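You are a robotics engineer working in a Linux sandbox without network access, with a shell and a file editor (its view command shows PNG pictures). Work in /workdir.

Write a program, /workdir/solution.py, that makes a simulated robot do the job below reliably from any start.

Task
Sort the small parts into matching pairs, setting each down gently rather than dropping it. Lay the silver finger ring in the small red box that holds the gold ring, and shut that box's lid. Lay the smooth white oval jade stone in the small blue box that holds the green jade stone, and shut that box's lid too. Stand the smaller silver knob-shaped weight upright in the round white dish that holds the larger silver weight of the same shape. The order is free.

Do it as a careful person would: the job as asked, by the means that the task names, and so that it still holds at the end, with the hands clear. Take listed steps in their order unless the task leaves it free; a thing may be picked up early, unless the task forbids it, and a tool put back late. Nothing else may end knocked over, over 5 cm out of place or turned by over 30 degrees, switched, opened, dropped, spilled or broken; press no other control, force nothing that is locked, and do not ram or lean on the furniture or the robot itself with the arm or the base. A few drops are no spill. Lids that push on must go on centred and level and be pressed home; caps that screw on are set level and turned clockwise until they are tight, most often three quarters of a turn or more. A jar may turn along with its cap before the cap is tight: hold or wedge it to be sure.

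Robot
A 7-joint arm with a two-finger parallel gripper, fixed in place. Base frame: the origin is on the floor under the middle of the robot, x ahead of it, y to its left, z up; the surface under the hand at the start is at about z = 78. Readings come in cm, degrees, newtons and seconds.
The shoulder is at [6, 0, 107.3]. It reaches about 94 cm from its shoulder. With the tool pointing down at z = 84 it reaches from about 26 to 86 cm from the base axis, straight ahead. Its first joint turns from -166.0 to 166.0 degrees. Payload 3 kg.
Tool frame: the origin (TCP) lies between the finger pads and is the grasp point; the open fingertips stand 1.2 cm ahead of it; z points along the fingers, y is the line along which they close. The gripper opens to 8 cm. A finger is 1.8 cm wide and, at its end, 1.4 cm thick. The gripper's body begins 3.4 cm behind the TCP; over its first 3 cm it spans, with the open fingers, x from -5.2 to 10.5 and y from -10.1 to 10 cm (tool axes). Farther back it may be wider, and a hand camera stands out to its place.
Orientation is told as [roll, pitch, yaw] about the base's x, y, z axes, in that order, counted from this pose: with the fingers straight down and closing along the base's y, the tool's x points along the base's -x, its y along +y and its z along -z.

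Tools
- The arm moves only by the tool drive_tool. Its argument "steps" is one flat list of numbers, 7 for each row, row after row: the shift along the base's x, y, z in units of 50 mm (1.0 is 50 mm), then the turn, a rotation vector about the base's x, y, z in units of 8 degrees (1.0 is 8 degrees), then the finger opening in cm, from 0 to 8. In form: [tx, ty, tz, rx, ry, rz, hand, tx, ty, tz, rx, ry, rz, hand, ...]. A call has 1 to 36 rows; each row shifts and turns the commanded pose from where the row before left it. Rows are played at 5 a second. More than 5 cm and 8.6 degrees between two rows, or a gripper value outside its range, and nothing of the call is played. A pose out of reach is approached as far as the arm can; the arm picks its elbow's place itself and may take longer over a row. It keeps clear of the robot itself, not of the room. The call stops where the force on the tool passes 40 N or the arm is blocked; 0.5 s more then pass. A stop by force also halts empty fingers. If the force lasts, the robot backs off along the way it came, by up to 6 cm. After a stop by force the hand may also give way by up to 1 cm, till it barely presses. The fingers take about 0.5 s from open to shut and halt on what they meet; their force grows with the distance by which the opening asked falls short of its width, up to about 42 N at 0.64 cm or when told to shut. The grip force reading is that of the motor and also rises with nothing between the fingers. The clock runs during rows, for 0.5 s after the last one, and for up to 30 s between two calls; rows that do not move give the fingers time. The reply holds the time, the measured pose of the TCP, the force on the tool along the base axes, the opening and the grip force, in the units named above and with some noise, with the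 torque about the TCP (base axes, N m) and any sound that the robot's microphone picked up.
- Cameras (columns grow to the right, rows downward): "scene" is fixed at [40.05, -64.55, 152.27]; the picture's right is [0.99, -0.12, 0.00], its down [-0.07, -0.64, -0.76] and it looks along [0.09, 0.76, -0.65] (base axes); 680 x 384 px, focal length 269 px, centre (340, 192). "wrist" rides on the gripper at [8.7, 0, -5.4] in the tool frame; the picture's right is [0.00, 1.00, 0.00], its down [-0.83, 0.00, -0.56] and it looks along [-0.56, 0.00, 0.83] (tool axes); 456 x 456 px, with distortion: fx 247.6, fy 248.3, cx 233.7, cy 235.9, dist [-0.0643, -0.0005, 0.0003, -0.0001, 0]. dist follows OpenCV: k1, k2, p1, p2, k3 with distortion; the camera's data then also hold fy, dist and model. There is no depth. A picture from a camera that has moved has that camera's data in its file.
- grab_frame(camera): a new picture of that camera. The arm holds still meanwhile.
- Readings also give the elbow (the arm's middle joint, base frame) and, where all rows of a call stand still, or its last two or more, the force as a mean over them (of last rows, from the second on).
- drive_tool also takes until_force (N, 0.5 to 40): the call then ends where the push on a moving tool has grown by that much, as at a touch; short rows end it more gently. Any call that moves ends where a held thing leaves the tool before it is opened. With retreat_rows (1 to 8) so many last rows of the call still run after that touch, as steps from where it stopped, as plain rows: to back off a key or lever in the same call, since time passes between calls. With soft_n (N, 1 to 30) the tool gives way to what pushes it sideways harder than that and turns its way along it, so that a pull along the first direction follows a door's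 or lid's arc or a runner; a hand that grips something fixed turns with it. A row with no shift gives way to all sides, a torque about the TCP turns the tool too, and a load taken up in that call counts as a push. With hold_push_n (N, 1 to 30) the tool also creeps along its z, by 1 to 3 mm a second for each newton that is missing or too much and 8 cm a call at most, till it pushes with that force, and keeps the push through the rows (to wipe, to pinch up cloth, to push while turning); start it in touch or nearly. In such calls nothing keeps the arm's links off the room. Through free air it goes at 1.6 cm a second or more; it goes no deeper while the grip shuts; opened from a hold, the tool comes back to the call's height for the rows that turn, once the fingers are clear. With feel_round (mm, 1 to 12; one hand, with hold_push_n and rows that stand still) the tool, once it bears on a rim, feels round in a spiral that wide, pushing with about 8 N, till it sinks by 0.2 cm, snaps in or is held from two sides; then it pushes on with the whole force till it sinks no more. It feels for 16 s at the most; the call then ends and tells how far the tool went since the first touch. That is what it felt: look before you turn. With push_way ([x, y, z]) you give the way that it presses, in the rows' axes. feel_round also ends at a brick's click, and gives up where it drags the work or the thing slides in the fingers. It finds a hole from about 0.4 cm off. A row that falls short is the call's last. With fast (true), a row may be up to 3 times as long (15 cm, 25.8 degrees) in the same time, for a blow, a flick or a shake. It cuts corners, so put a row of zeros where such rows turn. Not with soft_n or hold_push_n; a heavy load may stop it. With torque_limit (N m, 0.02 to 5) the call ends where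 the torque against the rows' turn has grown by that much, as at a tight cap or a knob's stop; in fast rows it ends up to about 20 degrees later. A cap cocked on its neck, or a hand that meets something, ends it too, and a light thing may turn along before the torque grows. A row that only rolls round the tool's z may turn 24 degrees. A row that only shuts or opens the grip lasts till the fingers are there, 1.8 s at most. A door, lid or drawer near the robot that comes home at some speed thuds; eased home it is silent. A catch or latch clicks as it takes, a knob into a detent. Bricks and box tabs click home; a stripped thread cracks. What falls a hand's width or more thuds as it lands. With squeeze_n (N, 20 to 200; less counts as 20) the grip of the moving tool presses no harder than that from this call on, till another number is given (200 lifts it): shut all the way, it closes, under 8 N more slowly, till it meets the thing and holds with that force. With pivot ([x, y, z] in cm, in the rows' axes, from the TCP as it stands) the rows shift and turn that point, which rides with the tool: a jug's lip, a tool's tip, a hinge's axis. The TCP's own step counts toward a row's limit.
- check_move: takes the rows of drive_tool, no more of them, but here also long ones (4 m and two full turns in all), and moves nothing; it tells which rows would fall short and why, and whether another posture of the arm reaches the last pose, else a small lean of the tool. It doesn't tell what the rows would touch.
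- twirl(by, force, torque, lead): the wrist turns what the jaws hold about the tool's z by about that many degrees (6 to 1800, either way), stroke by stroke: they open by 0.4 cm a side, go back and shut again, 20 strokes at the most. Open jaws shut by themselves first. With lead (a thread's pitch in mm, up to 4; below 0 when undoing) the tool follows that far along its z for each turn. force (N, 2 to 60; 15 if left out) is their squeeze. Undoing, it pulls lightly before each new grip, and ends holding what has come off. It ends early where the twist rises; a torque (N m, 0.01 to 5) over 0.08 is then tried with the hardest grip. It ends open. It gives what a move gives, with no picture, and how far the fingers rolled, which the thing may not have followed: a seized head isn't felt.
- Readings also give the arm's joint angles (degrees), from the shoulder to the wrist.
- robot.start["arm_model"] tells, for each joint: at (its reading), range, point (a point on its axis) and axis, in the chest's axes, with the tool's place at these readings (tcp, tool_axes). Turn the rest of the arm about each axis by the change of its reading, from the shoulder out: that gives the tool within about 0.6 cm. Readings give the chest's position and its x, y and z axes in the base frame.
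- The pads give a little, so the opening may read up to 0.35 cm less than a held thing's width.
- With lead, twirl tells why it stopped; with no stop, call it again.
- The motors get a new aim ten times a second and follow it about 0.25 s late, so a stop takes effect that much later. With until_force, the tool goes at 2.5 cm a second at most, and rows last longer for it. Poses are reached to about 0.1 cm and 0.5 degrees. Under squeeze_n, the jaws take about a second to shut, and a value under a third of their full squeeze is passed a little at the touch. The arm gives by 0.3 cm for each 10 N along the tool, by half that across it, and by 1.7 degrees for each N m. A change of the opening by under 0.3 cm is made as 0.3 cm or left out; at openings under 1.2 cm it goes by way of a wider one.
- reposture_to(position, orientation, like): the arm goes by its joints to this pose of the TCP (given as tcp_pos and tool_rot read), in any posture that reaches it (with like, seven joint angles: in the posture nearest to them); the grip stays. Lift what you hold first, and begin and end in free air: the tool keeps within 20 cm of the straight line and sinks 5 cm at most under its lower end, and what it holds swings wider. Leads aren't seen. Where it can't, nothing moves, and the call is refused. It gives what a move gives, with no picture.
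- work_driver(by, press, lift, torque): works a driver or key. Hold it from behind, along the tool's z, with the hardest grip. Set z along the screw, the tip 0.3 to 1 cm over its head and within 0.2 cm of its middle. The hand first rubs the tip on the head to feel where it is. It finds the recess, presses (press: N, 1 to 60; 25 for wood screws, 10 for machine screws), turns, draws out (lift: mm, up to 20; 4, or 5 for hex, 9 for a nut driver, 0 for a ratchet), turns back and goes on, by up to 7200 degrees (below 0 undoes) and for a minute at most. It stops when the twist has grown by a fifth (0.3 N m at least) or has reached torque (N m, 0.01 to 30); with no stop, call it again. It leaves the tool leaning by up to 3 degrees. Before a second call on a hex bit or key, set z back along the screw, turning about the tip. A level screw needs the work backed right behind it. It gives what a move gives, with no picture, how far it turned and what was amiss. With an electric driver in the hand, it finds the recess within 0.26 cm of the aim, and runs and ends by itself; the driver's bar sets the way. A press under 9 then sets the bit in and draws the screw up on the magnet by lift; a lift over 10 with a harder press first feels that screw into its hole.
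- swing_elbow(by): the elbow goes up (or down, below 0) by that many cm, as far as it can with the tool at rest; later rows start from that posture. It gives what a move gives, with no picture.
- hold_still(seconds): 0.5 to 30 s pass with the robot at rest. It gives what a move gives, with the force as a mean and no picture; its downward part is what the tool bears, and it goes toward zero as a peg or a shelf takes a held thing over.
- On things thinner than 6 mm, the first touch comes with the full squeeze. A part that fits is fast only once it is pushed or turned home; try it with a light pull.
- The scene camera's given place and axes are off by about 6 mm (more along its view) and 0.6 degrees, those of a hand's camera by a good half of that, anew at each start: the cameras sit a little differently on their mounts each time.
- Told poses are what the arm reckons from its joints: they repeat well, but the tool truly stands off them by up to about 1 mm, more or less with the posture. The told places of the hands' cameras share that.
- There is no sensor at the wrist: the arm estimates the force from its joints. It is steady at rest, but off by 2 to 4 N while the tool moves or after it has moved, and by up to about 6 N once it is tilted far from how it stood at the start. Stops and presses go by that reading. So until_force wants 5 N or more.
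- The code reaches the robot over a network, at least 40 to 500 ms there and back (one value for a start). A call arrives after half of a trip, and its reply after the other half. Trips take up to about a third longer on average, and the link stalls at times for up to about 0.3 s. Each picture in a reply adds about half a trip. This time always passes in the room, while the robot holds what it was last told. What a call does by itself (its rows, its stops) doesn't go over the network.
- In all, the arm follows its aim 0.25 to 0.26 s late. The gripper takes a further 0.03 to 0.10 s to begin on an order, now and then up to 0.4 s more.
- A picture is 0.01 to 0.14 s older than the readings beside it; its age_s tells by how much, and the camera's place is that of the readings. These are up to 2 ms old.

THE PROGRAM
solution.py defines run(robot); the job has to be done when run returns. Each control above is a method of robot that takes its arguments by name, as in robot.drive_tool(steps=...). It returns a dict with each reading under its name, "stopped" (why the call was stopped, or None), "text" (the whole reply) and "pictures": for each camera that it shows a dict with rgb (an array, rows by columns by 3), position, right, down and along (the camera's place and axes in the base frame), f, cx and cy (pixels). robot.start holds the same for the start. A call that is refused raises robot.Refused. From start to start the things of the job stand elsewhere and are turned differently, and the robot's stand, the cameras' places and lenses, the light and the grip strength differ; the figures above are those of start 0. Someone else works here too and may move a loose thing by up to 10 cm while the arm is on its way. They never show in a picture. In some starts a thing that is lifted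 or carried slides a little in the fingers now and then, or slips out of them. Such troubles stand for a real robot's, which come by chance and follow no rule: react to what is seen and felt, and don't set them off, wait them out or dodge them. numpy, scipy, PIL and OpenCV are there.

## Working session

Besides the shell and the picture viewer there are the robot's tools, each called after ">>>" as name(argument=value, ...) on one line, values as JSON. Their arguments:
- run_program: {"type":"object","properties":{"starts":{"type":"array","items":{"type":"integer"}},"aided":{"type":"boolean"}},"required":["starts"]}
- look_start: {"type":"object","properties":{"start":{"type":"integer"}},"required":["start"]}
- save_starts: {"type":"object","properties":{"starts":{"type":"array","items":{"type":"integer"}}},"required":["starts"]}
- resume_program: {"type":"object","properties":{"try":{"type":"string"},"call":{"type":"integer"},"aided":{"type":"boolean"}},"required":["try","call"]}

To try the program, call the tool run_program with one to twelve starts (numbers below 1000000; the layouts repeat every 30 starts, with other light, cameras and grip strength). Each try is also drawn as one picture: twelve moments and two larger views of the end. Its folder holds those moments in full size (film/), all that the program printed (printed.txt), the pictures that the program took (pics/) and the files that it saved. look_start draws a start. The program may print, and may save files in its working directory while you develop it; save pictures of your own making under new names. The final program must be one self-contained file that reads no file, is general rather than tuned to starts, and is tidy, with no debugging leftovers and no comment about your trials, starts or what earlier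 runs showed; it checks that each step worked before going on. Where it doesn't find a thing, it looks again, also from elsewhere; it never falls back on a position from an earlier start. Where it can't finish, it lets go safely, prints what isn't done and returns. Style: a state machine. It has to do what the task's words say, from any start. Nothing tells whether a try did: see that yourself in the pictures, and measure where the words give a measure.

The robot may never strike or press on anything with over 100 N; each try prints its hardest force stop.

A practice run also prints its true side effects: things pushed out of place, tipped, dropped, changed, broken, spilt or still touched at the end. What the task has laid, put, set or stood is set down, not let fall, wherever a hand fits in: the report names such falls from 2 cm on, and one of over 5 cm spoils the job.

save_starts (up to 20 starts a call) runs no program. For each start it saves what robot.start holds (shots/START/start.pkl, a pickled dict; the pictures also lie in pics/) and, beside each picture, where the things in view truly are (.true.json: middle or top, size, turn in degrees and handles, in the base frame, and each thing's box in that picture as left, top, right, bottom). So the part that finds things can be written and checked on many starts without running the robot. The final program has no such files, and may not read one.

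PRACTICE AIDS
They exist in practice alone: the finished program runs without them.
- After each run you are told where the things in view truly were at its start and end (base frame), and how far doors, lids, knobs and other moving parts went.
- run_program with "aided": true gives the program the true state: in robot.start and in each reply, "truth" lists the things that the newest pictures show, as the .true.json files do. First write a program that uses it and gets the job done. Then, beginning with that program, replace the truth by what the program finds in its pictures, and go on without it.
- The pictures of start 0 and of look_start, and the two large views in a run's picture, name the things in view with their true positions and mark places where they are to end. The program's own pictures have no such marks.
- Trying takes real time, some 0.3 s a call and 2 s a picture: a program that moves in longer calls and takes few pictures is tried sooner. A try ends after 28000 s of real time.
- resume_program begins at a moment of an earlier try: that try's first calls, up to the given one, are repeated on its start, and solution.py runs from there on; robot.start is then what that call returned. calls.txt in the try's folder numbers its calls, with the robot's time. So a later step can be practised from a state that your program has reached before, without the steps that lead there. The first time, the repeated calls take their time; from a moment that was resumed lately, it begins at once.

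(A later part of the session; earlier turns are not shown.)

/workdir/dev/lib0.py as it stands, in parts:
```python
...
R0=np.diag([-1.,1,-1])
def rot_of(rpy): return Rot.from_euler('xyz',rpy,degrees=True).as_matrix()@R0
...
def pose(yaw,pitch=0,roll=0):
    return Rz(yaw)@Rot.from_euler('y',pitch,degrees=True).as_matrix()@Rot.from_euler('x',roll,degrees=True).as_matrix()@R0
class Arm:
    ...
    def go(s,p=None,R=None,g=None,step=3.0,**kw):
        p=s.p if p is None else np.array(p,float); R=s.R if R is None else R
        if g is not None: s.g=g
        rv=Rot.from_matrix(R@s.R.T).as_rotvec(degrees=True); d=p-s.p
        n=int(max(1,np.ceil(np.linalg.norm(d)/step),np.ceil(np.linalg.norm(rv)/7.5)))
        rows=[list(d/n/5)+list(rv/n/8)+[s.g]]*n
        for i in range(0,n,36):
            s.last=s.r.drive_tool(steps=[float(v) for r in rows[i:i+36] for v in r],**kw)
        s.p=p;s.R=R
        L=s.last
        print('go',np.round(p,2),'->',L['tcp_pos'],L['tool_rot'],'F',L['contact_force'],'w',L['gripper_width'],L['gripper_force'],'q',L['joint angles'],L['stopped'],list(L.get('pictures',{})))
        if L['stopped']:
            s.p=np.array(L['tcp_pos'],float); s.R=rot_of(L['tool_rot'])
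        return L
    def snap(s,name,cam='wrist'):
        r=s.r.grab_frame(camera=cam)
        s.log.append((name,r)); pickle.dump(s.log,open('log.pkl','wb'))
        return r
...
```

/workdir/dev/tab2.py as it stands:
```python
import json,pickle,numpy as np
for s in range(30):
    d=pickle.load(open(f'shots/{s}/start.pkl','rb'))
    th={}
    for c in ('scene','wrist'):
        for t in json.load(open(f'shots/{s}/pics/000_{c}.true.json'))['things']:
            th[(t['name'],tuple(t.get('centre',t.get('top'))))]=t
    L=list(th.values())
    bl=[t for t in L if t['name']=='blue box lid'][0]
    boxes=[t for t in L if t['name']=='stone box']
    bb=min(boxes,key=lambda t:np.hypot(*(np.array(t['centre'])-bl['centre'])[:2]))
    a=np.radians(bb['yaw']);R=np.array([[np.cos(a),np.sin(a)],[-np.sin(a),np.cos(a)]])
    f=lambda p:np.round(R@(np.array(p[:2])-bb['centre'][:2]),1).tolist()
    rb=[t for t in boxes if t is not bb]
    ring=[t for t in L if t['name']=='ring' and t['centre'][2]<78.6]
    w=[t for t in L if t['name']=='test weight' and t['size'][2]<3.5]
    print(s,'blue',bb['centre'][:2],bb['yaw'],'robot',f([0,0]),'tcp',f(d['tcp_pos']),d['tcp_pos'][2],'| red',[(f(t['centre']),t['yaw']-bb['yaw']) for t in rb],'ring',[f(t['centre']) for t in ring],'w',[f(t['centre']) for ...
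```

```bash
cd /workdir
cat > dev/tab3.py <<'E'
import json,pickle,numpy as np
out={}
for s in range(30):
    th={}
    for c in ('scene','wrist'):
        for t in json.load(open(f'shots/{s}/pics/000_{c}.true.json'))['things']:
            th[(t['name'],tuple(t.get('centre',t.get('top'))))]=t
    L=list(th.values())
    bl=[t for t in L if t['name']=='blue box lid'][0]
    boxes=[t for t in L if t['name']=='stone box']
    bb=min(boxes,key=lambda t:np.hypot(*(np.array(t['centre'])-bl['centre'])[:2]))
    rb=[t for t in boxes if t is not bb][0]
    pol=lambda p:(round(float(np.hypot(p[0]-6,p[1])),1),round(float(np.degrees(np.arctan2(p[1],p[0]-6)))))
    j=[t for t in L if t['name']=='jade stone' and t['size'][0]>3.1][0]
    w=[t for t in L if t['name']=='test weight' and t['size'][2]<3.5][0]
    d=[t for t in L if t['name']=='gel dish'][0]
    rho=(rb['yaw']+90-pol(rb['centre'])[1]+135)%360-135
    print(s,'rho',rho,'r',pol(rb['centre'])[0],'jade',pol(j['centre'])[0],'w',pol(w['centre'])[0],'dish',pol(d['top'])[0],'blue',pol(bb['centre'])[0])
E
python3 dev/tab3.py
cat dev/lib0.py | sed "s/^        print('go'/        if s.v: print('go'/; s/s.n=0;/s.n=0; s.v=True;/" > dev/lib1.py; cp dev/lib1.py solution.py; cat >> solution.py <<'E'
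def st(L,names=('box',)):
    return [(t['centre'],t.get('now',t.get('yaw')),t.get('tilt')) for t in L['truth'] if any(n in t['name'] for n in names) and t['centre'][0]>25]
def probe(a,p0,d,n,tag):
    L=a.go(p0); s0=st(L); b=s0[0][0]
    for i in range(1,n):
        L=a.go(np.array(p0)+np.array(d)*i)
        if st(L)!=s0:
            print(tag,'moved at',np.round(np.array(L['tcp_pos'])-[b[0],b[1],0],2),s0[0],st(L)[0]); break
    else: print(tag,'no move to',L['tcp_pos'],s0)
    a.go(p0)
def run(robot):
    a=Arm(robot)
    a.go([10,45,104]); a.go([25,58,100],pose(70))
    R=pose(58,-20); z=R[:,2]
    c=np.array([30.4,81.3,78.95]); tcp=c-z*0.85+[0,0,0.0]
    tcp[2]=78.4+0.08+1.2*np.cos(np.radians(20))+0.9*np.sin(np.radians(20))
    a.go(tcp+[0,0,5]-z*3,R,g=4.4); a.snap('prej')
    a.go(tcp+[0,0,1.5]); a.go(tcp,step=0.3); a.snap('atj'); a.snap('s1','scene')
    a.go(g=0,squeeze_n=20); L=a.go(tcp+[0,0,4]-z*2,step=1); a.snap('heldj'); print(st(L,('jade',)))
    a.go([34,60,93],pose(90)); a.go([47,52,93]);a.go([47,56.9,84]); L=a.snap('over'); print(st(L,('jade','box')))
    L=a.go([47,56.9,79.9],step=0.2,until_force=6); L=a.snap('in'); print(st(L,('jade','box')))
    w=a.last['gripper_width']; L=a.go(g=w+0.35);print(st(L,('jade','box')))
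    L=a.go([47,56.9,84],step=0.5); a.snap('out');print(st(L,('jade','box')))
    a.v=False
    for dx,zz in ((0,83.5),(0,84.5),(0,82.0),(7,82),(-7,82),(3,82),(-3,82)):
        a.go([47+dx,55,max(zz,83)],g=0)
        probe(a,[47+dx,57.8,zz],[0,0.2,0],25,f'dx{dx} z{zz}'); a.go([47+dx,55,max(zz,83)])
    a.go([30,45,100]); a.v=True
    a.go(R=pose(170)); a.go(R=pose(250));
    for y in (265,275,285,295): a.go(R=pose(y))
E
```

```text
0 rho 73.0 r 67.4 jade 84.9 w 80.2 dish 83.4 blue 71.8
1 rho 217.0 r 52.8 jade 77.6 w 47.8 dish 72.9 blue 62.3
2 rho 181.0 r 60.6 jade 73.9 w 47.9 dish 72.9 blue 60.8
3 rho 99.0 r 40.5 jade 74.7 w 61.7 dish 76.8 blue 63.8
4 rho -24.0 r 50.9 jade 83.6 w 72.8 dish 80.0 blue 69.1
5 rho 167.0 r 57.7 jade 78.7 w 83.4 dish 76.4 blue 64.9
6 rho -51.0 r 53.4 jade 75.4 w 81.9 dish 76.7 blue 63.9
7 rho 15.0 r 62.8 jade 78.7 w 66.3 dish 76.4 blue 64.9
8 rho 132.0 r 49.4 jade 83.6 w 66.0 dish 80.0 blue 69.1
9 rho 195.0 r 57.5 jade 80.1 w 82.7 dish 80.0 blue 67.8
10 rho 116.0 r 57.7 jade 78.7 w 51.3 dish 76.4 blue 64.9
11 rho 90.0 r 66.0 jade 78.7 w 78.0 dish 76.4 blue 64.9
12 rho 224.0 r 50.3 jade 73.9 w 54.1 dish 71.1 blue 59.5
13 rho 98.0 r 62.3 jade 78.7 w 85.1 dish 76.4 blue 64.9
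14 rho 26.0 r 43.8 jade 68.4 w 68.8 dish 69.8 blue 56.7
15 rho 198.0 r 50.1 jade 82.6 w 79.1 dish 76.7 blue 66.6
16 rho 84.0 r 43.5 jade 69.0 w 69.1 dish 67.6 blue 55.5
17 rho 195.0 r 45.0 jade 77.6 w 63.5 dish 72.9 blue 62.3
18 rho -12.0 r 63.1 jade 78.7 w 85.0 dish 76.4 blue 64.9
19 rho 31.0 r 65.7 jade 78.7 w 55.5 dish 76.4 blue 64.9
20 rho 66.0 r 48.5 jade 78.8 w 71.5 dish 74.7 blue 63.8
21 rho 68.0 r 59.5 jade 84.9 w 89.1 dish 83.4 blue 71.8
22 rho 13.0 r 62.3 jade 82.6 w 75.9 dish 76.7 blue 66.6
23 rho -62.0 r 49.9 jade 75.4 w 76.0 dish 76.7 blue 63.9
24 rho 131.0 r 42.0 jade 70.4 w 79.7 dish 71.5 blue 58.5
25 rho 72.0 r 47.8 jade 72.7 w 60.6 dish 69.3 blue 58.0
26 rho 163.0 r 52.5 jade 78.7 w 77.2 dish 76.4 blue 64.9
27 rho -37.0 r 59.7 jade 80.1 w 68.6 dish 80.0 blue 67.8
28 rho -22.0 r 56.2 jade 80.1 w 78.9 dish 80.0 blue 67.8
29 rho -52.0 r 58.1 jade 72.7 w 74.6 dish 69.3 blue 58.0
```

>>> run_program(starts=[0], aided=true)

```text
start 0: the program ran to its end; ended at 114 s after 97 calls; force stops 0; side effects: stone box was pushed out of place; picture: runs/008_start0/film.png
truly, at the start (base frame, cm): ring middle [35.4, 52.1, 78.4], turned -166.0 degrees; stone box middle [20.8, 65.8, 79.3], turned 60.0 degrees; red box lid middle [16.2, 68.5, 84.5], turned to 105.0 degrees (shut 0.0, open 105.0); jade stone middle [30.4, 81.3, 78.9], turned 148.0 degrees; stone box middle [47.0, 59.0, 79.3], turned 0.0 degrees; blue box lid middle [47.0, 64.3, 84.5], turned to 105.0 degrees (shut 0.0, open 105.0); test weight middle [57.8, 61.2, 79.6], turned -152.0 degrees; gel dish top [65.0, 59.0, 78.4], turned 0.0 degrees; focus knob middle [-9.8, 68.5, 97.7], turned to -0.8 degrees (shut -90.0, open 180.0); microscope head middle [-11.1,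 75.2, 112.2], slid to -0.0 (shut -0.6, open 1.2); microscope lamp switch middle [-2.8, 64.4, 81.5], turned to -12.0 degrees (shut -12.0, open 12.0); gem microscope middle [-8.7, 80.5, 91.1], turned 0.0 degrees; ring middle [20.4, 64.7, 78.8], turned 60.0 degrees; test ticket middle [22.0, 78.5, 78.0], turned 3.0 degrees; paper cup middle [5.7, 93.8, 81.5], turned 0.0 degrees
truly, at the end (base frame, cm): ring middle [35.4, 52.1, 78.4], turned -166.0 degrees; stone box middle [20.8, 65.8, 79.3], turned 60.0 degrees; red box lid middle [16.2, 68.5, 84.5], turned to 105.0 degrees (shut 0.0, open 105.0); stone box middle [49.5, 60.5, 79.3], turned 31.0 degrees; blue box lid middle [46.8, 65.1, 84.5], turned to 105.0 degrees (shut 0.0, open 105.0); jade stone middle [47.3, 61.5, 78.9], turned 33.0 degrees; sorting tray middle [40.7, 77.6, 78.6], turned 0.0 degrees; test ticket middle [22.0, 78.5, 78.0], turned 3.0 degrees; desiccant dish middle [65.0, 59.0, 80.0], turned 0.0 degrees
truly, parts that move: red box lid turns from 0 (shut) to 105 (open) degrees: 105 at the start, 105 to 105 on the way, 105 at the end; blue box lid turns from 0 (shut) to 105 (open) degrees: 105 at the start, 102.8 to 105 on the way, 105 at the end; focus knob turns from -90 (shut) to 180 (open) degrees: -0.8 at the start, -0.8 to -0.8 on the way, -0.8 at the end; microscope head slides from -6 (shut) to 12 (open) mm: -0 at the start, -0 to -0 on the way, -0 at the end; microscope lamp switch turns from -12 (shut) to 12 (open) degrees: -12 at the start, -12 to -12 on the way, -12 at the end; tare button slides from 0 (shut) to 2 (open) mm: -0 at the start, -0 to -0 on the way, -0 at the end; diamond tester power button slides from 0 (shut) to 2 (open) mm: -0 at the start, -0 to -0 on the way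, -0 at the end
99, 56.84, 80.08] [-0.1, -0.2, 89.8] F [-0.4, 0.3, 5.7] w 0.0 32.0 q [60.1, 47.3, -6.9, 89.3, 7.4, 43.7, -39.8] None []
[([47.0, 59.0, 79.3], 0.0, 0), ([47.0, 64.3, 84.5], 105.0, None), ([46.0, 59.0, 78.9], 0.0, 0), ([58.0, 90.2, 78.6], 0.0, 0), ([67.5, 88.0, 78.6], 0.0, 0)]
go [47.  56.9 79.9] -> [47.04, 56.87, 80.07] [-0.3, -0.2, 89.8] F [0.6, 1.1, 5.8] w 0.4 0.1 q [60.1, 47.3, -7.0, 89.3, 7.4, 43.6, -39.7] None []
[([47.3, 59.0, 79.3], 1.0, 0), ([47.2, 64.3, 84.5], 105.0, None), ([46.2, 59.0, 78.9], 1.0, 0), ([58.0, 90.2, 78.6], 0.0, 0), ([67.5, 88.0, 78.6], 0.0, 0)]
go [47.  56.9 84. ] -> [46.97, 56.84, 83.95] [-0.1, -0.2, 89.8] F [1.0, 3.2, -2.8] w 0.4 0.0 q [60.1, 43.1, -7.0, 90.2, 6.6, 46.9, -39.4] None []
[([47.3, 58.9, 79.3], 0.0, 0), ([47.2, 64.2, 84.5], 105.0, None), ([46.2, 58.9, 78.9], 0.0, 0), ([58.0, 90.2, 78.6], 0.0, 0), ([67.5, 88.0, 78.6], 0.0, 0)]
dx0 z83.5 moved at [-0.3   1.03 83.46] ([47.3, 58.9, 79.3], 0.0, 0) ([47.3, 59.0, 79.3], 0.0, 0)
dx0 z84.5 no move to [47.01, 62.5, 84.46] [([47.3, 59.0, 79.3], 0.0, 0), ([47.2, 64.3, 84.5], 105.0, None)]
dx0 z82.0 moved at [-0.29  5.22 82.02] ([47.3, 52.7, 81.2], 0.0, 40) ([47.3, 52.8, 81.3], 0.0, 41)
dx7 z82 moved at [ 2.36  4.62 81.95] ([51.6, 53.3, 81.2], -8.0, 38) ([51.7, 53.4, 81.2], -7.0, 40)
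dx-7 z82 moved at [-9.83 -1.35 81.92] ([49.8, 59.3, 79.3], 51.0, 0) ([49.8, 59.4, 79.3], 50.0, 0)
dx3 z82 moved at [-3.000e-02 -1.180e+00  8.198e+01] ([50.0, 59.5, 79.3], 49.0, 0) ([50.0, 59.5, 79.3], 48.0, 0)
dx-3 z82 moved at [-5.51 -2.55 81.97] ([49.5, 60.5, 79.3], 32.0, 0) ([49.5, 60.5, 79.3], 31.0, 0)
go [ 30.  45. 100.] -> [29.91, 44.95, 100.01] [0.1, -0.1, 170.0] F [2.0, 0.4, 0.0] w 0.0 24.3 q [67.2, -1.5, -5.2, 131.5, -0.1, 50.1, -107.9] None []
go [ 30.  45. 100.] -> [29.9, 44.97, 100.01] [0.1, 0.0, -109.7] F [1.1, 1.7, -2.5] w 0.0 24.9 q [66.1, -1.5, -4.1, 131.6, -0.2, 49.9, -188.1] None []
go [ 30.  45. 100.] -> [29.89, 44.97, 100.01] [0.1, 0.1, -94.8] F [0.7, 2.0, 0.5] w 0.0 24.2 q [65.9, -1.5, -3.9, 131.6, -0.2, 49.9, -203.1] None []
go [ 30.  45. 100.] -> [29.97, 44.94, 99.95] [-0.1, 0.1, -84.8] F [-0.3, 1.6, -1.3] w 0.0 24.4 q [152.0, -30.4, -85.6, 129.5, -36.0, 58.6, -187.4] None []
go [ 30.  45. 100.] -> [29.92, 44.93, 99.98] [0.2, 0.0, -75.0] F [-0.3, 2.5, -0.4] w 0.0 24.8 q [152.4, -32.5, -85.3, 129.4, -38.5, 59.8, -195.3] None []
go [ 30.  45. 100.] -> [29.89, 44.94, 99.97] [0.2, 0.1, -64.8] F [1.4, 2.4, 0.0] w 0.0 24.7 q [152.8, -35.1, -85.1, 129.2, -40.9, 61.2, -203.9] None []
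```

```bash
cd /workdir; cut -c1-230 runs/008_start0/printed.txt | head -16; python3 - <<'E'
import pickle,cv2,numpy as np
log=dict(pickle.load(open('/workdir/runs/008_start0/log.pkl','rb')))
ims=[cv2.resize(log[n]['pictures']['wrist']['rgb'][:,:,::-1],None,fx=1.1,fy=1.1) for n in ('prej','atj','heldj')]
cv2.imwrite('/workdir/dev/v1.png',np.hstack(ims))
E
```

```text
go [ 10.  45. 104.] -> [10.01, 44.99, 103.99] [0.1, 0.0, 0.0] F [0.8, 1.6, 2.9] w 8.0 0.1 q [89.3, -14.4, -4.2, 139.3, -1.2, 54.9, 85.8] None []
go [ 25.  58. 100.] -> [25.01, 58.0, 100.04] [0.2, 0.2, 70.2] F [0.7, 0.2, -0.1] w 8.0 0.0 q [84.2, 15.1, -13.3, 109.8, 4.4, 55.8, -1.3] None []
go [29.7  80.18 87.73] -> [29.71, 80.06, 87.82] [0.0, -19.9, 58.3] F [2.0, 0.9, -1.7] w 4.39 0.0 q [81.6, 58.8, -11.8, 62.5, 5.9, 40.4, 14.9] None []
go [30.25 81.05 81.42] -> [30.23, 80.95, 81.47] [0.0, -19.9, 57.8] F [-1.4, 0.3, -1.8] w 4.39 0.1 q [80.1, 68.9, -11.0, 53.3, 5.7, 39.4, 16.1] None []
go [30.25 81.05 79.92] -> [30.24, 81.06, 80.61] [0.6, -20.1, 57.8] F [0.8, -0.6, 9.7] w 4.39 0.1 q [79.7, 70.2, -10.6, 52.2, 5.9, 38.7, 15.9] None []
go [30.25 81.05 79.92] -> [30.07, 81.2, 80.64] [0.5, -20.2, 58.0] F [-1.4, 2.6, 8.5] w 0.0 32.9 q [79.7, 70.4, -10.5, 51.9, 5.8, 38.8, 15.9] None []
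go [29.88 80.47 85.79] -> [29.84, 80.37, 85.81] [0.1, -19.8, 58.0] F [0.2, -0.3, 1.5] w 0.0 32.4 q [82.2, 61.9, -13.2, 60.2, 8.0, 39.9, 14.5] None []
[([30.5, 81.5, 78.9], 148.0, 0)]
go [34. 60. 93.] -> [33.92, 59.96, 93.03] [0.1, -0.3, 90.0] F [-0.8, 1.0, -0.5] w 0.0 32.7 q [71.1, 28.2, -6.9, 100.7, 4.4, 51.1, -27.8] None []
go [47. 52. 93.] -> [46.93, 51.88, 93.01] [0.1, -0.2, 89.9] F [1.3, 2.7, 0.5] w 0.0 32.3 q [59.2, 28.3, -8.5, 100.6, 5.4, 51.3, -41.5] None []
go [47.  56.9 84. ] -> [46.93, 56.88, 84.09] [0.0, -0.1, 89.8] F [0.4, -0.4, 0.5] w 0.0 33.0 q [60.7, 43.1, -7.8, 90.1, 7.3, 47.3, -39.8] None []
[([30.5, 81.5, 78.9], 148.0, 0), ([47.0, 59.0, 79.3], 0.0, 0), ([47.0, 64.3, 84.5], 105.0, None), ([46.0, 59.0, 78.9], 0.0, 0)]
go [47.  56.9 79.9] -> [46.99, 56.84, 80.08] [-0.1, -0.2, 89.8] F [-0.4, 0.3, 5.7] w 0.0 32.0 q [60.1, 47.3, -6.9, 89.3, 7.4, 43.7, -39.8] None []
[([47.0, 59.0, 79.3], 0.0, 0), ([47.0, 64.3, 84.5], 105.0, None), ([46.0, 59.0, 78.9], 0.0, 0), ([58.0, 90.2, 78.6], 0.0, 0), ([67.5, 88.0, 78.6], 0.0, 0)]
go [47.  56.9 79.9] -> [47.04, 56.87, 80.07] [-0.3, -0.2, 89.8] F [0.6, 1.1, 5.8] w 0.4 0.1 q [60.1, 47.3, -7.0, 89.3, 7.4, 43.6, -39.7] None []
[([47.3, 59.0, 79.3], 1.0, 0), ([47.2, 64.3, 84.5], 105.0, None), ([46.2, 59.0, 78.9], 1.0, 0), ([58.0, 90.2, 78.6], 0.0, 0), ([67.5, 88.0, 78.6], 0.0, 0)]
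```

View /workdir/dev/v1.png

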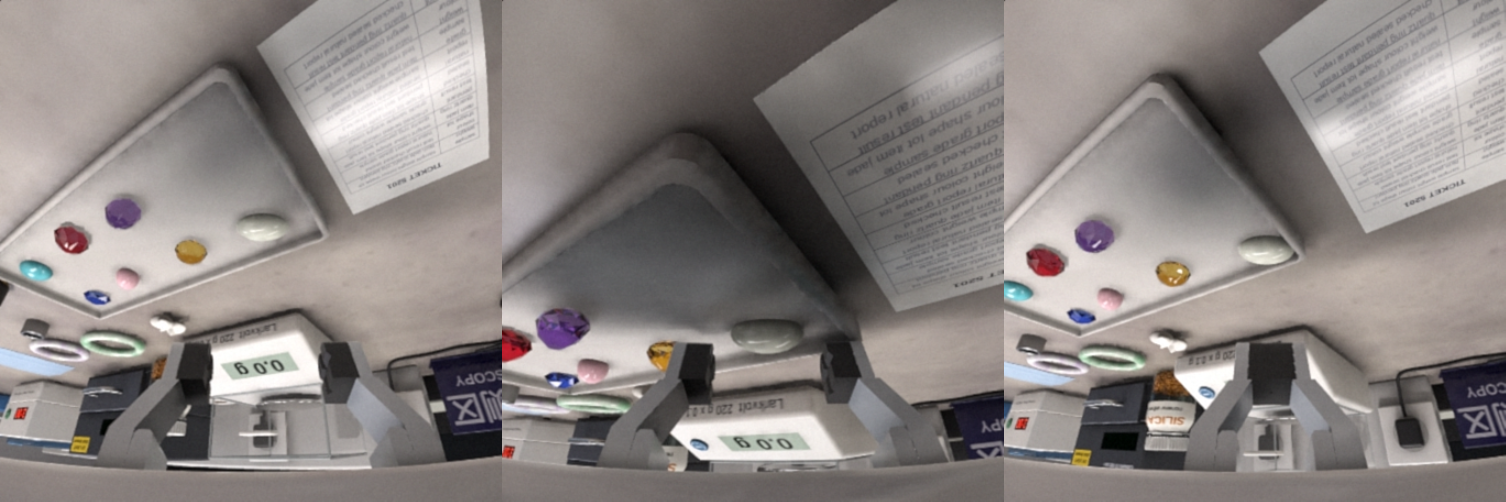

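```bash
cd /workdir; python3 - <<'E'
import json,glob
seen={}
for f in glob.glob('shots/*/pics/*.true.json'):
    s=int(f.split('/')[1])
    if s not in (1,5,10,11,13,7,17,18,19,26): continue
    off={1:(37,54),17:(37,54)}.get(s,(42,54))
    for t in json.load(open(f))['things']:
        c=t.get('centre',t.get('top'))
        seen[t['name']]=(round(c[0]-off[0],1),round(c[1]-off[1],1),c[2],t.get('size'),t.get('yaw'),t.get('foot_top_z'))
import pickle
for r,off in (('004_start1',(37,54)),('008_start0',(47,59))):
  for n,x in pickle.load(open(f'runs/{r}/log.pkl','rb')):
    for t in x['truth']:
        c=t.get('centre',t.get('top'))
        seen.setdefault(t['name'],(round(c[0]-off[0],1),round(c[1]-off[1],1),c[2],t.get('size'),t.get('yaw'),t.get('foot_top_z')))
for k,v in seen.items(): print(k,v)
E
cat > dev/cam.py <<'E'
import numpy as np, cv2
from scipy.spatial.transform import Rotation as Rot
from scipy.optimize import least_squares
class View:
    def __init__(s,p,mount=np.zeros(6)):
        s.rgb=p['rgb']; s.pic=p
        R=np.array([p['right'],p['down'],p['along']],float).T
        u,_,vt=np.linalg.svd(R); s.R0=u@vt; s.p0=np.array(p['position'],float)
        s.K=np.array([[p['f'],0,p['cx']-OFF],[0,p.get('fy',p['f']),p['cy']-OFF],[0,0,1.]]); s.D=np.array(p.get('dist',[0]*5),float)
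        s.set(mount)
    def set(s,m):
        s.p=s.p0+s.R0@m[:3]; s.R=s.R0@Rot.from_rotvec(m[3:6]).as_matrix()
    def proj(s,X):
        c=(np.asarray(X,float)-s.p)@s.R; z=np.maximum(c[...,2],1e-3); x=c[...,0]/z; y=c[...,1]/z; r2=np.minimum(x*x+y*y,3.5)
        k1,k2,p1,p2,k3=s.D; f=1+r2*(k1+r2*(k2+r2*k3))
        return np.stack([s.K[0,0]*(x*f+2*p1*x*y+p2*(r2+2*x*x))+s.K[0,2],s.K[1,1]*(y*f+p1*(r2+2*y*y)+2*p2*x*y)+s.K[1,2]],-1)
    def ray(s,uv):
        n=cv2.undistortPointsIter(np.asarray(uv,float).reshape(-1,1,2),s.K,s.D,None,None,(3,30,1e-9)).reshape(-1,2)
        return np.c_[n,np.ones(len(n))]@s.R.T
    def hit(s,uv,z):
        r=s.ray(uv); return s.p+r*((z-s.p[2])/r[:,2:3])
    def ortho(s,c,half,res,z):
        g=np.arange(-half,half+res/2,res); X,Y=np.meshgrid(c[0]+g,c[1]-g)
        uv=s.proj(np.stack([X,Y,np.full_like(X,z)],-1)).astype(np.float32)
        return cv2.remap(s.rgb,uv[...,0],uv[...,1],cv2.INTER_CUBIC),uv
OFF=0.0
def bundle(views,zt=78.,verbose=True):
    sift=cv2.SIFT_create(contrastThreshold=0.004); F=[]
    for v in views:
        m=np.full(v.rgb.shape[:2],255,np.uint8); m[298:]=0
        k,d=sift.detectAndCompute(cv2.cvtColor(v.rgb,cv2.COLOR_RGB2GRAY),m); uv=np.array([q.pt for q in k])-0.25
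        F.append((uv,d,v.hit(uv,zt)))
    M=[]
    for i in range(len(views)):
        for j in range(i):
            for a,b in cv2.BFMatcher().knnMatch(F[i][1],F[j][1],k=2):
                if a.distance<0.8*b.distance and np.linalg.norm(F[i][2][a.queryIdx]-F[j][2][a.trainIdx])<2.5: M.append((i,j,*F[i][0][a.queryIdx],*F[j][0][a.trainIdx]))
    M=np.array(M); 
    def res(m):
        A=np.zeros((len(M),3));B=A.copy()
        for k,v in enumerate(views):
            v.set(m); a=M[:,0]==k; b=M[:,1]==k
            if a.any():A[a]=v.hit(M[a,2:4],zt)
            if b.any():B[b]=v.hit(M[b,4:6],zt)
        return (A-B)[:,:2].ravel()
    m=np.zeros(6)
    for fs in (0.3,0.1,0.04): m=least_squares(res,m,loss='cauchy',f_scale=fs,x_scale=[1,1,1,.03,.03,.03]).x
    r=np.linalg.norm(res(m).reshape(-1,2),axis=1)
    if verbose: print(len(M),'inl',(r<0.08).sum(),'med',np.median(r).round(3),m[:3].round(3),np.degrees(m[3:]).round(2))
    return m
E
cat > dev/t1.py <<'E'
import sys; sys.path.insert(0,'dev')
from cam import *; import pickle
L=[x for r in ('004_start1','005_start1','007_start1') for x in pickle.load(open(f'runs/{r}/log.pkl','rb'))]
D=dict(L)
V={n:View(D[n]['pictures']['wrist']) for n in ('a','blue','blue2','c0','c1','c2','c3','c4','c5','w','dish','jade','red','red2','ring','put')}
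bundle([V[n] for n in ('c0','c1','c2')]); bundle([V[n] for n in ('c0','c1','c2','c3','c4')])
m=bundle(list(V.values())); np.save('dev/mount1.npy',m)
def grid(im,c,half,res):
    im=np.ascontiguousarray(im[:,:,::-1])
    for k in range(-int(half),int(half)+1):
        p=int(round((half+k)/res)); 
        for q in range(0,im.shape[0],int(round(1/res))):
            cv2.circle(im,(p,q),1,(0,255,255) if k or 1 else (0,0,255),-1)
    return im
ims=[grid(V[n].ortho(c,5,0.02,z)[0],c,5,0.02) for n,c,z in (('jade',(20.4,76.3),78.9),('jade',(20.4,76.3),79.2),('c4',(37,54),80.6),('dish',(55,54),82),('dish',(55,54),78.4),('red2',(2,52.6),78.9))]
cv2.imwrite('dev/v1.png',np.vstack([np.hstack(ims[:3]),np.hstack(ims[3:])]))
E
python3 dev/t1.py
```

```text
ring (-34.2, -0.4, 78.8, [2.2, 2.7, 0.8], -139.0, [78.4, 79.2])
stone box (0.0, 0.0, 79.3, [7.0, 7.0, 2.6], 0.0, [78.0, 80.6])
red box lid (-31.5, -5.4, 84.5, None, None, None)
jade stone (-1.0, 0.0, 78.9, [3.0, 2.2, 1.0], 0.0, [78.4, 79.4])
blue box lid (0.0, 5.3, 84.5, None, None, None)
test weight (16.5, 0.0, 80.4, [2.2, 2.2, 4.0], 0.0, [78.4, 82.4])
gel dish (18.0, 0.0, 78.4, [5.7, 5.7], 0.0, None)
zoom knob (-51.9, 11.9, 111.9, None, None, None)
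focus knob (-56.8, 9.5, 97.7, None, None, None)
microscope head (-58.1, 16.2, 112.2, None, None, None)
microscope lamp switch (-49.8, 5.4, 81.5, None, None, None)
gem microscope (-55.7, 21.5, 91.1, [19.4, 37.1, 26.2], 0.0, [78.0, 104.2])
test ticket (-25.0, 19.5, 78.0, [7.4, 10.5, 0.0], 3.0, [78.0, 78.0])
amethyst stone (-10.5, 16.9, 79.1, [2.5, 1.8, 1.4], 7.0, [78.4, 79.7])
desiccant dish (18.0, 0.0, 80.0, [9.2, 9.0, 4.0], 0.0, [78.0, 82.0])
ruby stone (-5.6, 16.6, 79.0, [2.5, 2.1, 1.3], 54.0, [78.4, 79.7])
turquoise stone (1.0, 17.2, 78.8, [2.4, 2.4, 0.8], 101.0, [78.4, 79.2])
reference mirror (8.0, 16.0, 79.0, [3.0, 3.0, 2.0], 0.0, [78.0, 80.0])
sorting tray (-8.0, 19.5, 78.6, [24.0, 11.0, 1.2], 0.0, [78.0, 79.2])
diamond tester power button (16.0, 16.5, 80.1, None, None, None)
diamond tester (21.1, 16.5, 79.0, [15.1, 3.0, 2.0], 0.0, [78.0, 80.0])
rubber stamp (35.5, 17.0, 81.9, [6.2, 3.2, 7.8], -17.0, [78.0, 85.8])
loupe (16.1, 23.3, 78.8, [5.8, 2.6, 1.6], 12.0, [78.0, 79.6])
citrine stone (-11.3, 21.8, 79.0, [2.2, 2.2, 1.2], -165.0, [78.4, 79.6])
quartz stone (-4.6, 21.7, 79.0, [2.1, 1.7, 1.2], -118.0, [78.4, 79.6])
sapphire stone (0.5, 22.3, 78.9, [2.4, 1.5, 1.0], -71.0, [78.4, 79.3])
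crumpled tissue (-0.3, 30.1, 78.8, None, None, None)
paper cup (-41.3, 34.8, 81.5, [8.4, 8.2, 7.1], 0.0, [78.0, 85.1])
tare button (0.5, 37.5, 82.4, None, None, None)
balance (-5.0, 46.0, 81.4, [17.0, 23.0, 6.9], 0.0, [78.0, 84.9])
jade bangle (11.0, 31.2, 78.6, [8.5, 8.5, 1.7], 0.0, [77.8, 79.4])
100 inl 99 med 0.011 [-0.083 -8.265 27.528] [ 28.33 -39.1    9.57]
265 inl 212 med 0.033 [-0.039 -8.234 27.497] [-10.75  15.29 -72.36]
734 inl 50 med 1.008 [ 0.047 -0.09   0.636] [-0.47  0.26 -0.04]
```

View /workdir/dev/v1.png

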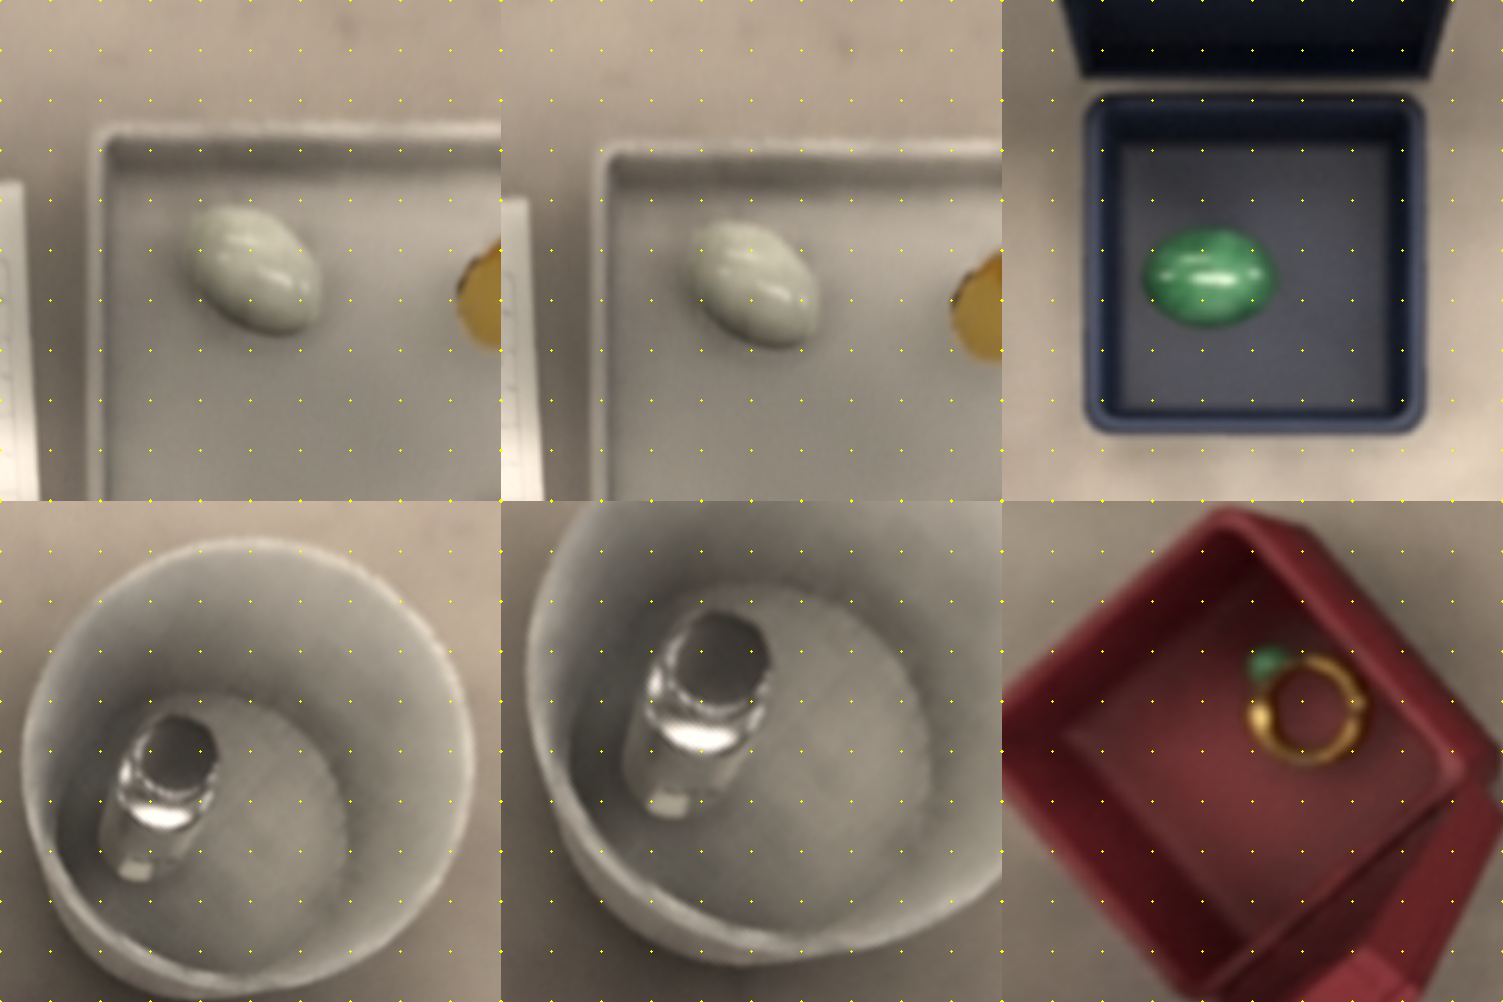

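```bash
cd /workdir; cat >> dev/cam.py <<'E'
def feats(v):
    if not hasattr(v,'F'):
        sift=cv2.SIFT_create(contrastThreshold=0.008)
        m=np.full(v.rgb.shape[:2],255,np.uint8); m[296:]=0; m[:430,150:310]=255 if v.open else m[:430,150:310]
        k,d=sift.detectAndCompute(cv2.cvtColor(v.rgb,cv2.COLOR_RGB2GRAY),m); uv=np.array([q.pt for q in k])-0.25
        n=cv2.undistortPointsIter(uv.reshape(-1,1,2),v.K,v.D,None,None,(3,30,1e-9)).reshape(-1,2); n=np.c_[n,np.ones(len(n))]
        v.F=(n/np.linalg.norm(n,axis=1,keepdims=True),d)
    return v.F
View.open=False
def bundle2(views,verbose=True):
    A=[];B=[];I=[];J=[]
    for i in range(len(views)):
        for j in range(i):
            (a,da),(b,db)=feats(views[i]),feats(views[j])
            if np.linalg.norm(views[i].p0-views[j].p0)<3: continue
            for m,n in cv2.BFMatcher().knnMatch(da,db,k=2):
                if m.distance<0.75*n.distance: A.append(a[m.queryIdx]);B.append(b[m.trainIdx]);I.append(i);J.append(j)
    A=np.array(A);B=np.array(B);I=np.array(I);J=np.array(J)
    R0=np.array([v.R0 for v in views]);P0=np.array([v.p0 for v in views])
    def epi(m):
        R=R0@Rot.from_rotvec(m[3:]).as_matrix();P=P0+R0@m[:3]
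        a=np.einsum('nij,nj->ni',R[I],A);b=np.einsum('nij,nj->ni',R[J],B);t=P[J]-P[I]
        na=np.cross(t,a);nb=np.cross(t,b)
        return 248*(na*b).sum(1)/np.sqrt((na**2).sum(1)+(nb**2).sum(1))
    m=np.zeros(6); k=np.abs(epi(m))<10; A,B,I,J=A[k],B[k],I[k],J[k]
    sg=np.array([.3,.3,.3,.005,.005,.005])
    for fs in (2,0.8,0.3):
        o=least_squares(lambda m:np.r_[epi(m),0.3*m/sg],m,loss='cauchy',f_scale=fs,x_scale=sg);m=o.x
    r=np.abs(epi(m)); sd=0.3*np.sqrt(np.diag(np.linalg.pinv(o.jac.T@o.jac)))
    if verbose: print(len(r),'inl',(r<0.6).sum(),'med',np.median(r).round(3),m[:3].round(3),np.degrees(m[3:]).round(2),'sd',sd[:3].round(3),np.degrees(sd[3:]).round(2))
    for v in views: v.set(m)
    return m
E
sed -i 's/bundle(/bundle2(/g' dev/t1.py; cat >> dev/t1.py <<'E'
import cam
for off in (0.5,):
    cam.OFF=off
    V={n:View(D[n]['pictures']['wrist']) for n in V}; bundle2(list(V.values()))
E
python3 dev/t1.py
```

```text
74 inl 41 med 0.484 [ 0.292 -0.017 -0.007] [-0.29 -0.09 -0.09] sd [0.053 0.301 0.3  ] [0.22 0.19 0.27]
193 inl 86 med 0.726 [0.277 0.362 0.251] [-0.02 -0.07 -0.03] sd [0.03  0.127 0.377] [0.07 0.09 0.1 ]
1243 inl 644 med 0.542 [0.091 0.219 0.428] [-0.17  0.31 -0.15] sd [0.013 0.024 0.037] [0.02 0.03 0.03]
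1246 inl 646 med 0.557 [0.071 0.204 0.447] [-0.08  0.23 -0.15] sd [0.013 0.024 0.038] [0.02 0.03 0.03]
```

View /workdir/dev/v1.png

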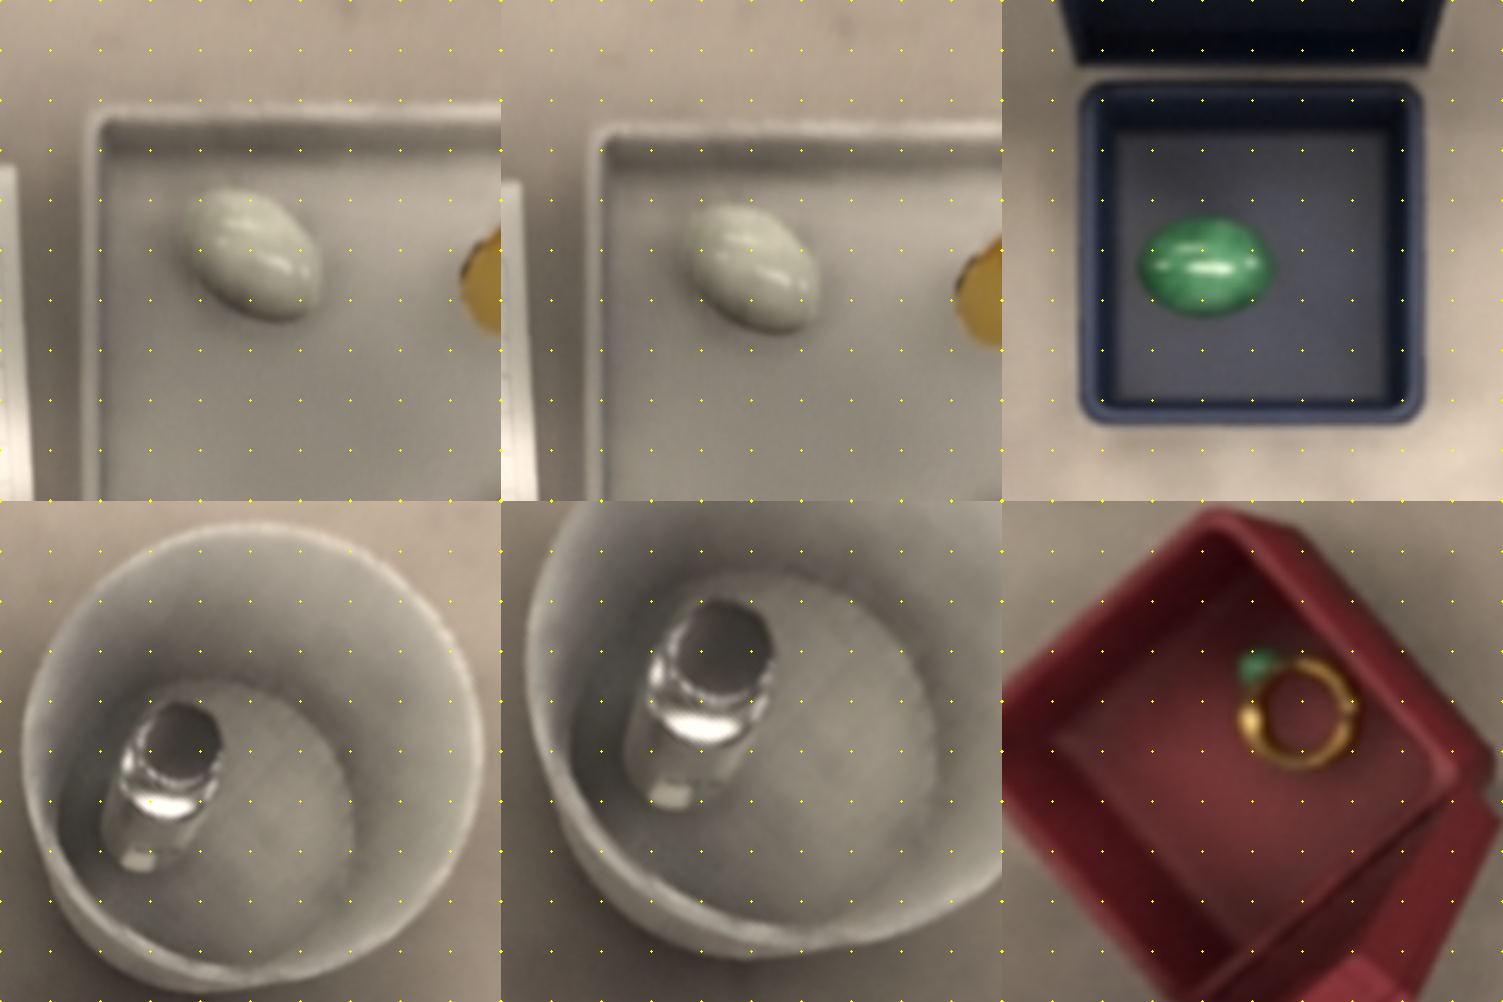

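```bash
cd /workdir; cat > dev/t2.py <<'E'
import sys; sys.path.insert(0,'dev')
from cam import *; import pickle, itertools
from lib0 import rot_of
def draw(im,v,P,S,o,col):
    uv=((v.proj(P)+0.5-o)*S-0.5)
    for i in range(8):
        for b in (1,2,4):
            if not i&b: cv2.line(im,tuple(np.int32(uv[i]*16)),tuple(np.int32(uv[i|b]*16)),col,1,cv2.LINE_AA,4)
def bx(x,y,z): return np.array(list(itertools.product(x,y,z)),float)
ims=[]
for s in (2,25,20):
    d=pickle.load(open(f'shots/{s}/start.pkl','rb')); v=View(d['pictures']['scene']); p=np.array(d['tcp_pos']);R=rot_of(d['tool_rot'])
    c=v.proj(p+R@[2,0,-6]); o=np.int32(c-[55,55]); o=np.maximum(o,0); S=4.5
    im=cv2.resize(v.rgb[o[1]:o[1]+110,o[0]:o[0]+110,::-1],None,fx=S,fy=S,interpolation=cv2.INTER_CUBIC)
    draw(im,v,bx((-3.2,3.2),(-10,10),(-3.4,-10))@R.T+p,S,o,(0,255,0))
    C=np.array([[0,1,0],[-.83,0,-.56],[-.56,0,.83]])
    draw(im,v,(bx((-2.1,2.1),(-2.1,2.1),(0,-2.6))@C+[8.7,0,-5.4])@R.T+p,S,o,(0,255,255))
    draw(im,v,bx((-.9,.9),(4,5.4),(1.2,-.7))@R.T+p,S,o,(0,0,255));draw(im,v,bx((-.9,.9),(-4,-5.4),(1.2,-.7))@R.T+p,S,o,(0,0,255))
    ims.append(im)
D=dict(x for r in ('004_start1','005_start1') for x in pickle.load(open(f'runs/{r}/log.pkl','rb')))
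m=np.load('dev/mount1.npy')
for n,c,yaw,w in (('a',(37,54),0,150),('blue2',(37,54),0,250),('red2',(2,52.6),-139,180)):
    v=View(D[n]['pictures']['wrist'],m); Rb=Rot.from_euler('z',yaw,degrees=True).as_matrix(); c=np.array([*c,78])
    o=np.maximum(np.int32(v.proj(c+Rb@[0,3.5,4.5])-w/2),0); S=495/w
    im=cv2.resize(v.rgb[o[1]:o[1]+w,o[0]:o[0]+w,::-1],(495,495),interpolation=cv2.INTER_CUBIC); im=np.uint8(255*(im/255)**0.6)
    draw(im,v,bx((-3.5,3.5),(-3.5,3.5),(0,2.6))@Rb.T+c,S,o,(0,255,0))
    Rl=Rot.from_euler('x',-105,degrees=True).as_matrix()
    draw(im,v,(bx((-3.5,3.5),(-7.1,-.1),(0,1.2))@Rl.T+[0,3.6,2.7])@Rb.T+c,S,o,(0,255,255))
    draw(im,v,(bx((-2,2),(-8.6,-7.1),(0.55,0.95))@Rl.T+[0,3.6,2.7])@Rb.T+c,S,o,(255,0,255))
    ims.append(im)
cv2.imwrite('dev/v1.png',np.vstack([np.hstack(ims[:3]),np.hstack(ims[3:])]))
E
python3 dev/t2.py
```

```text
(no output)
```

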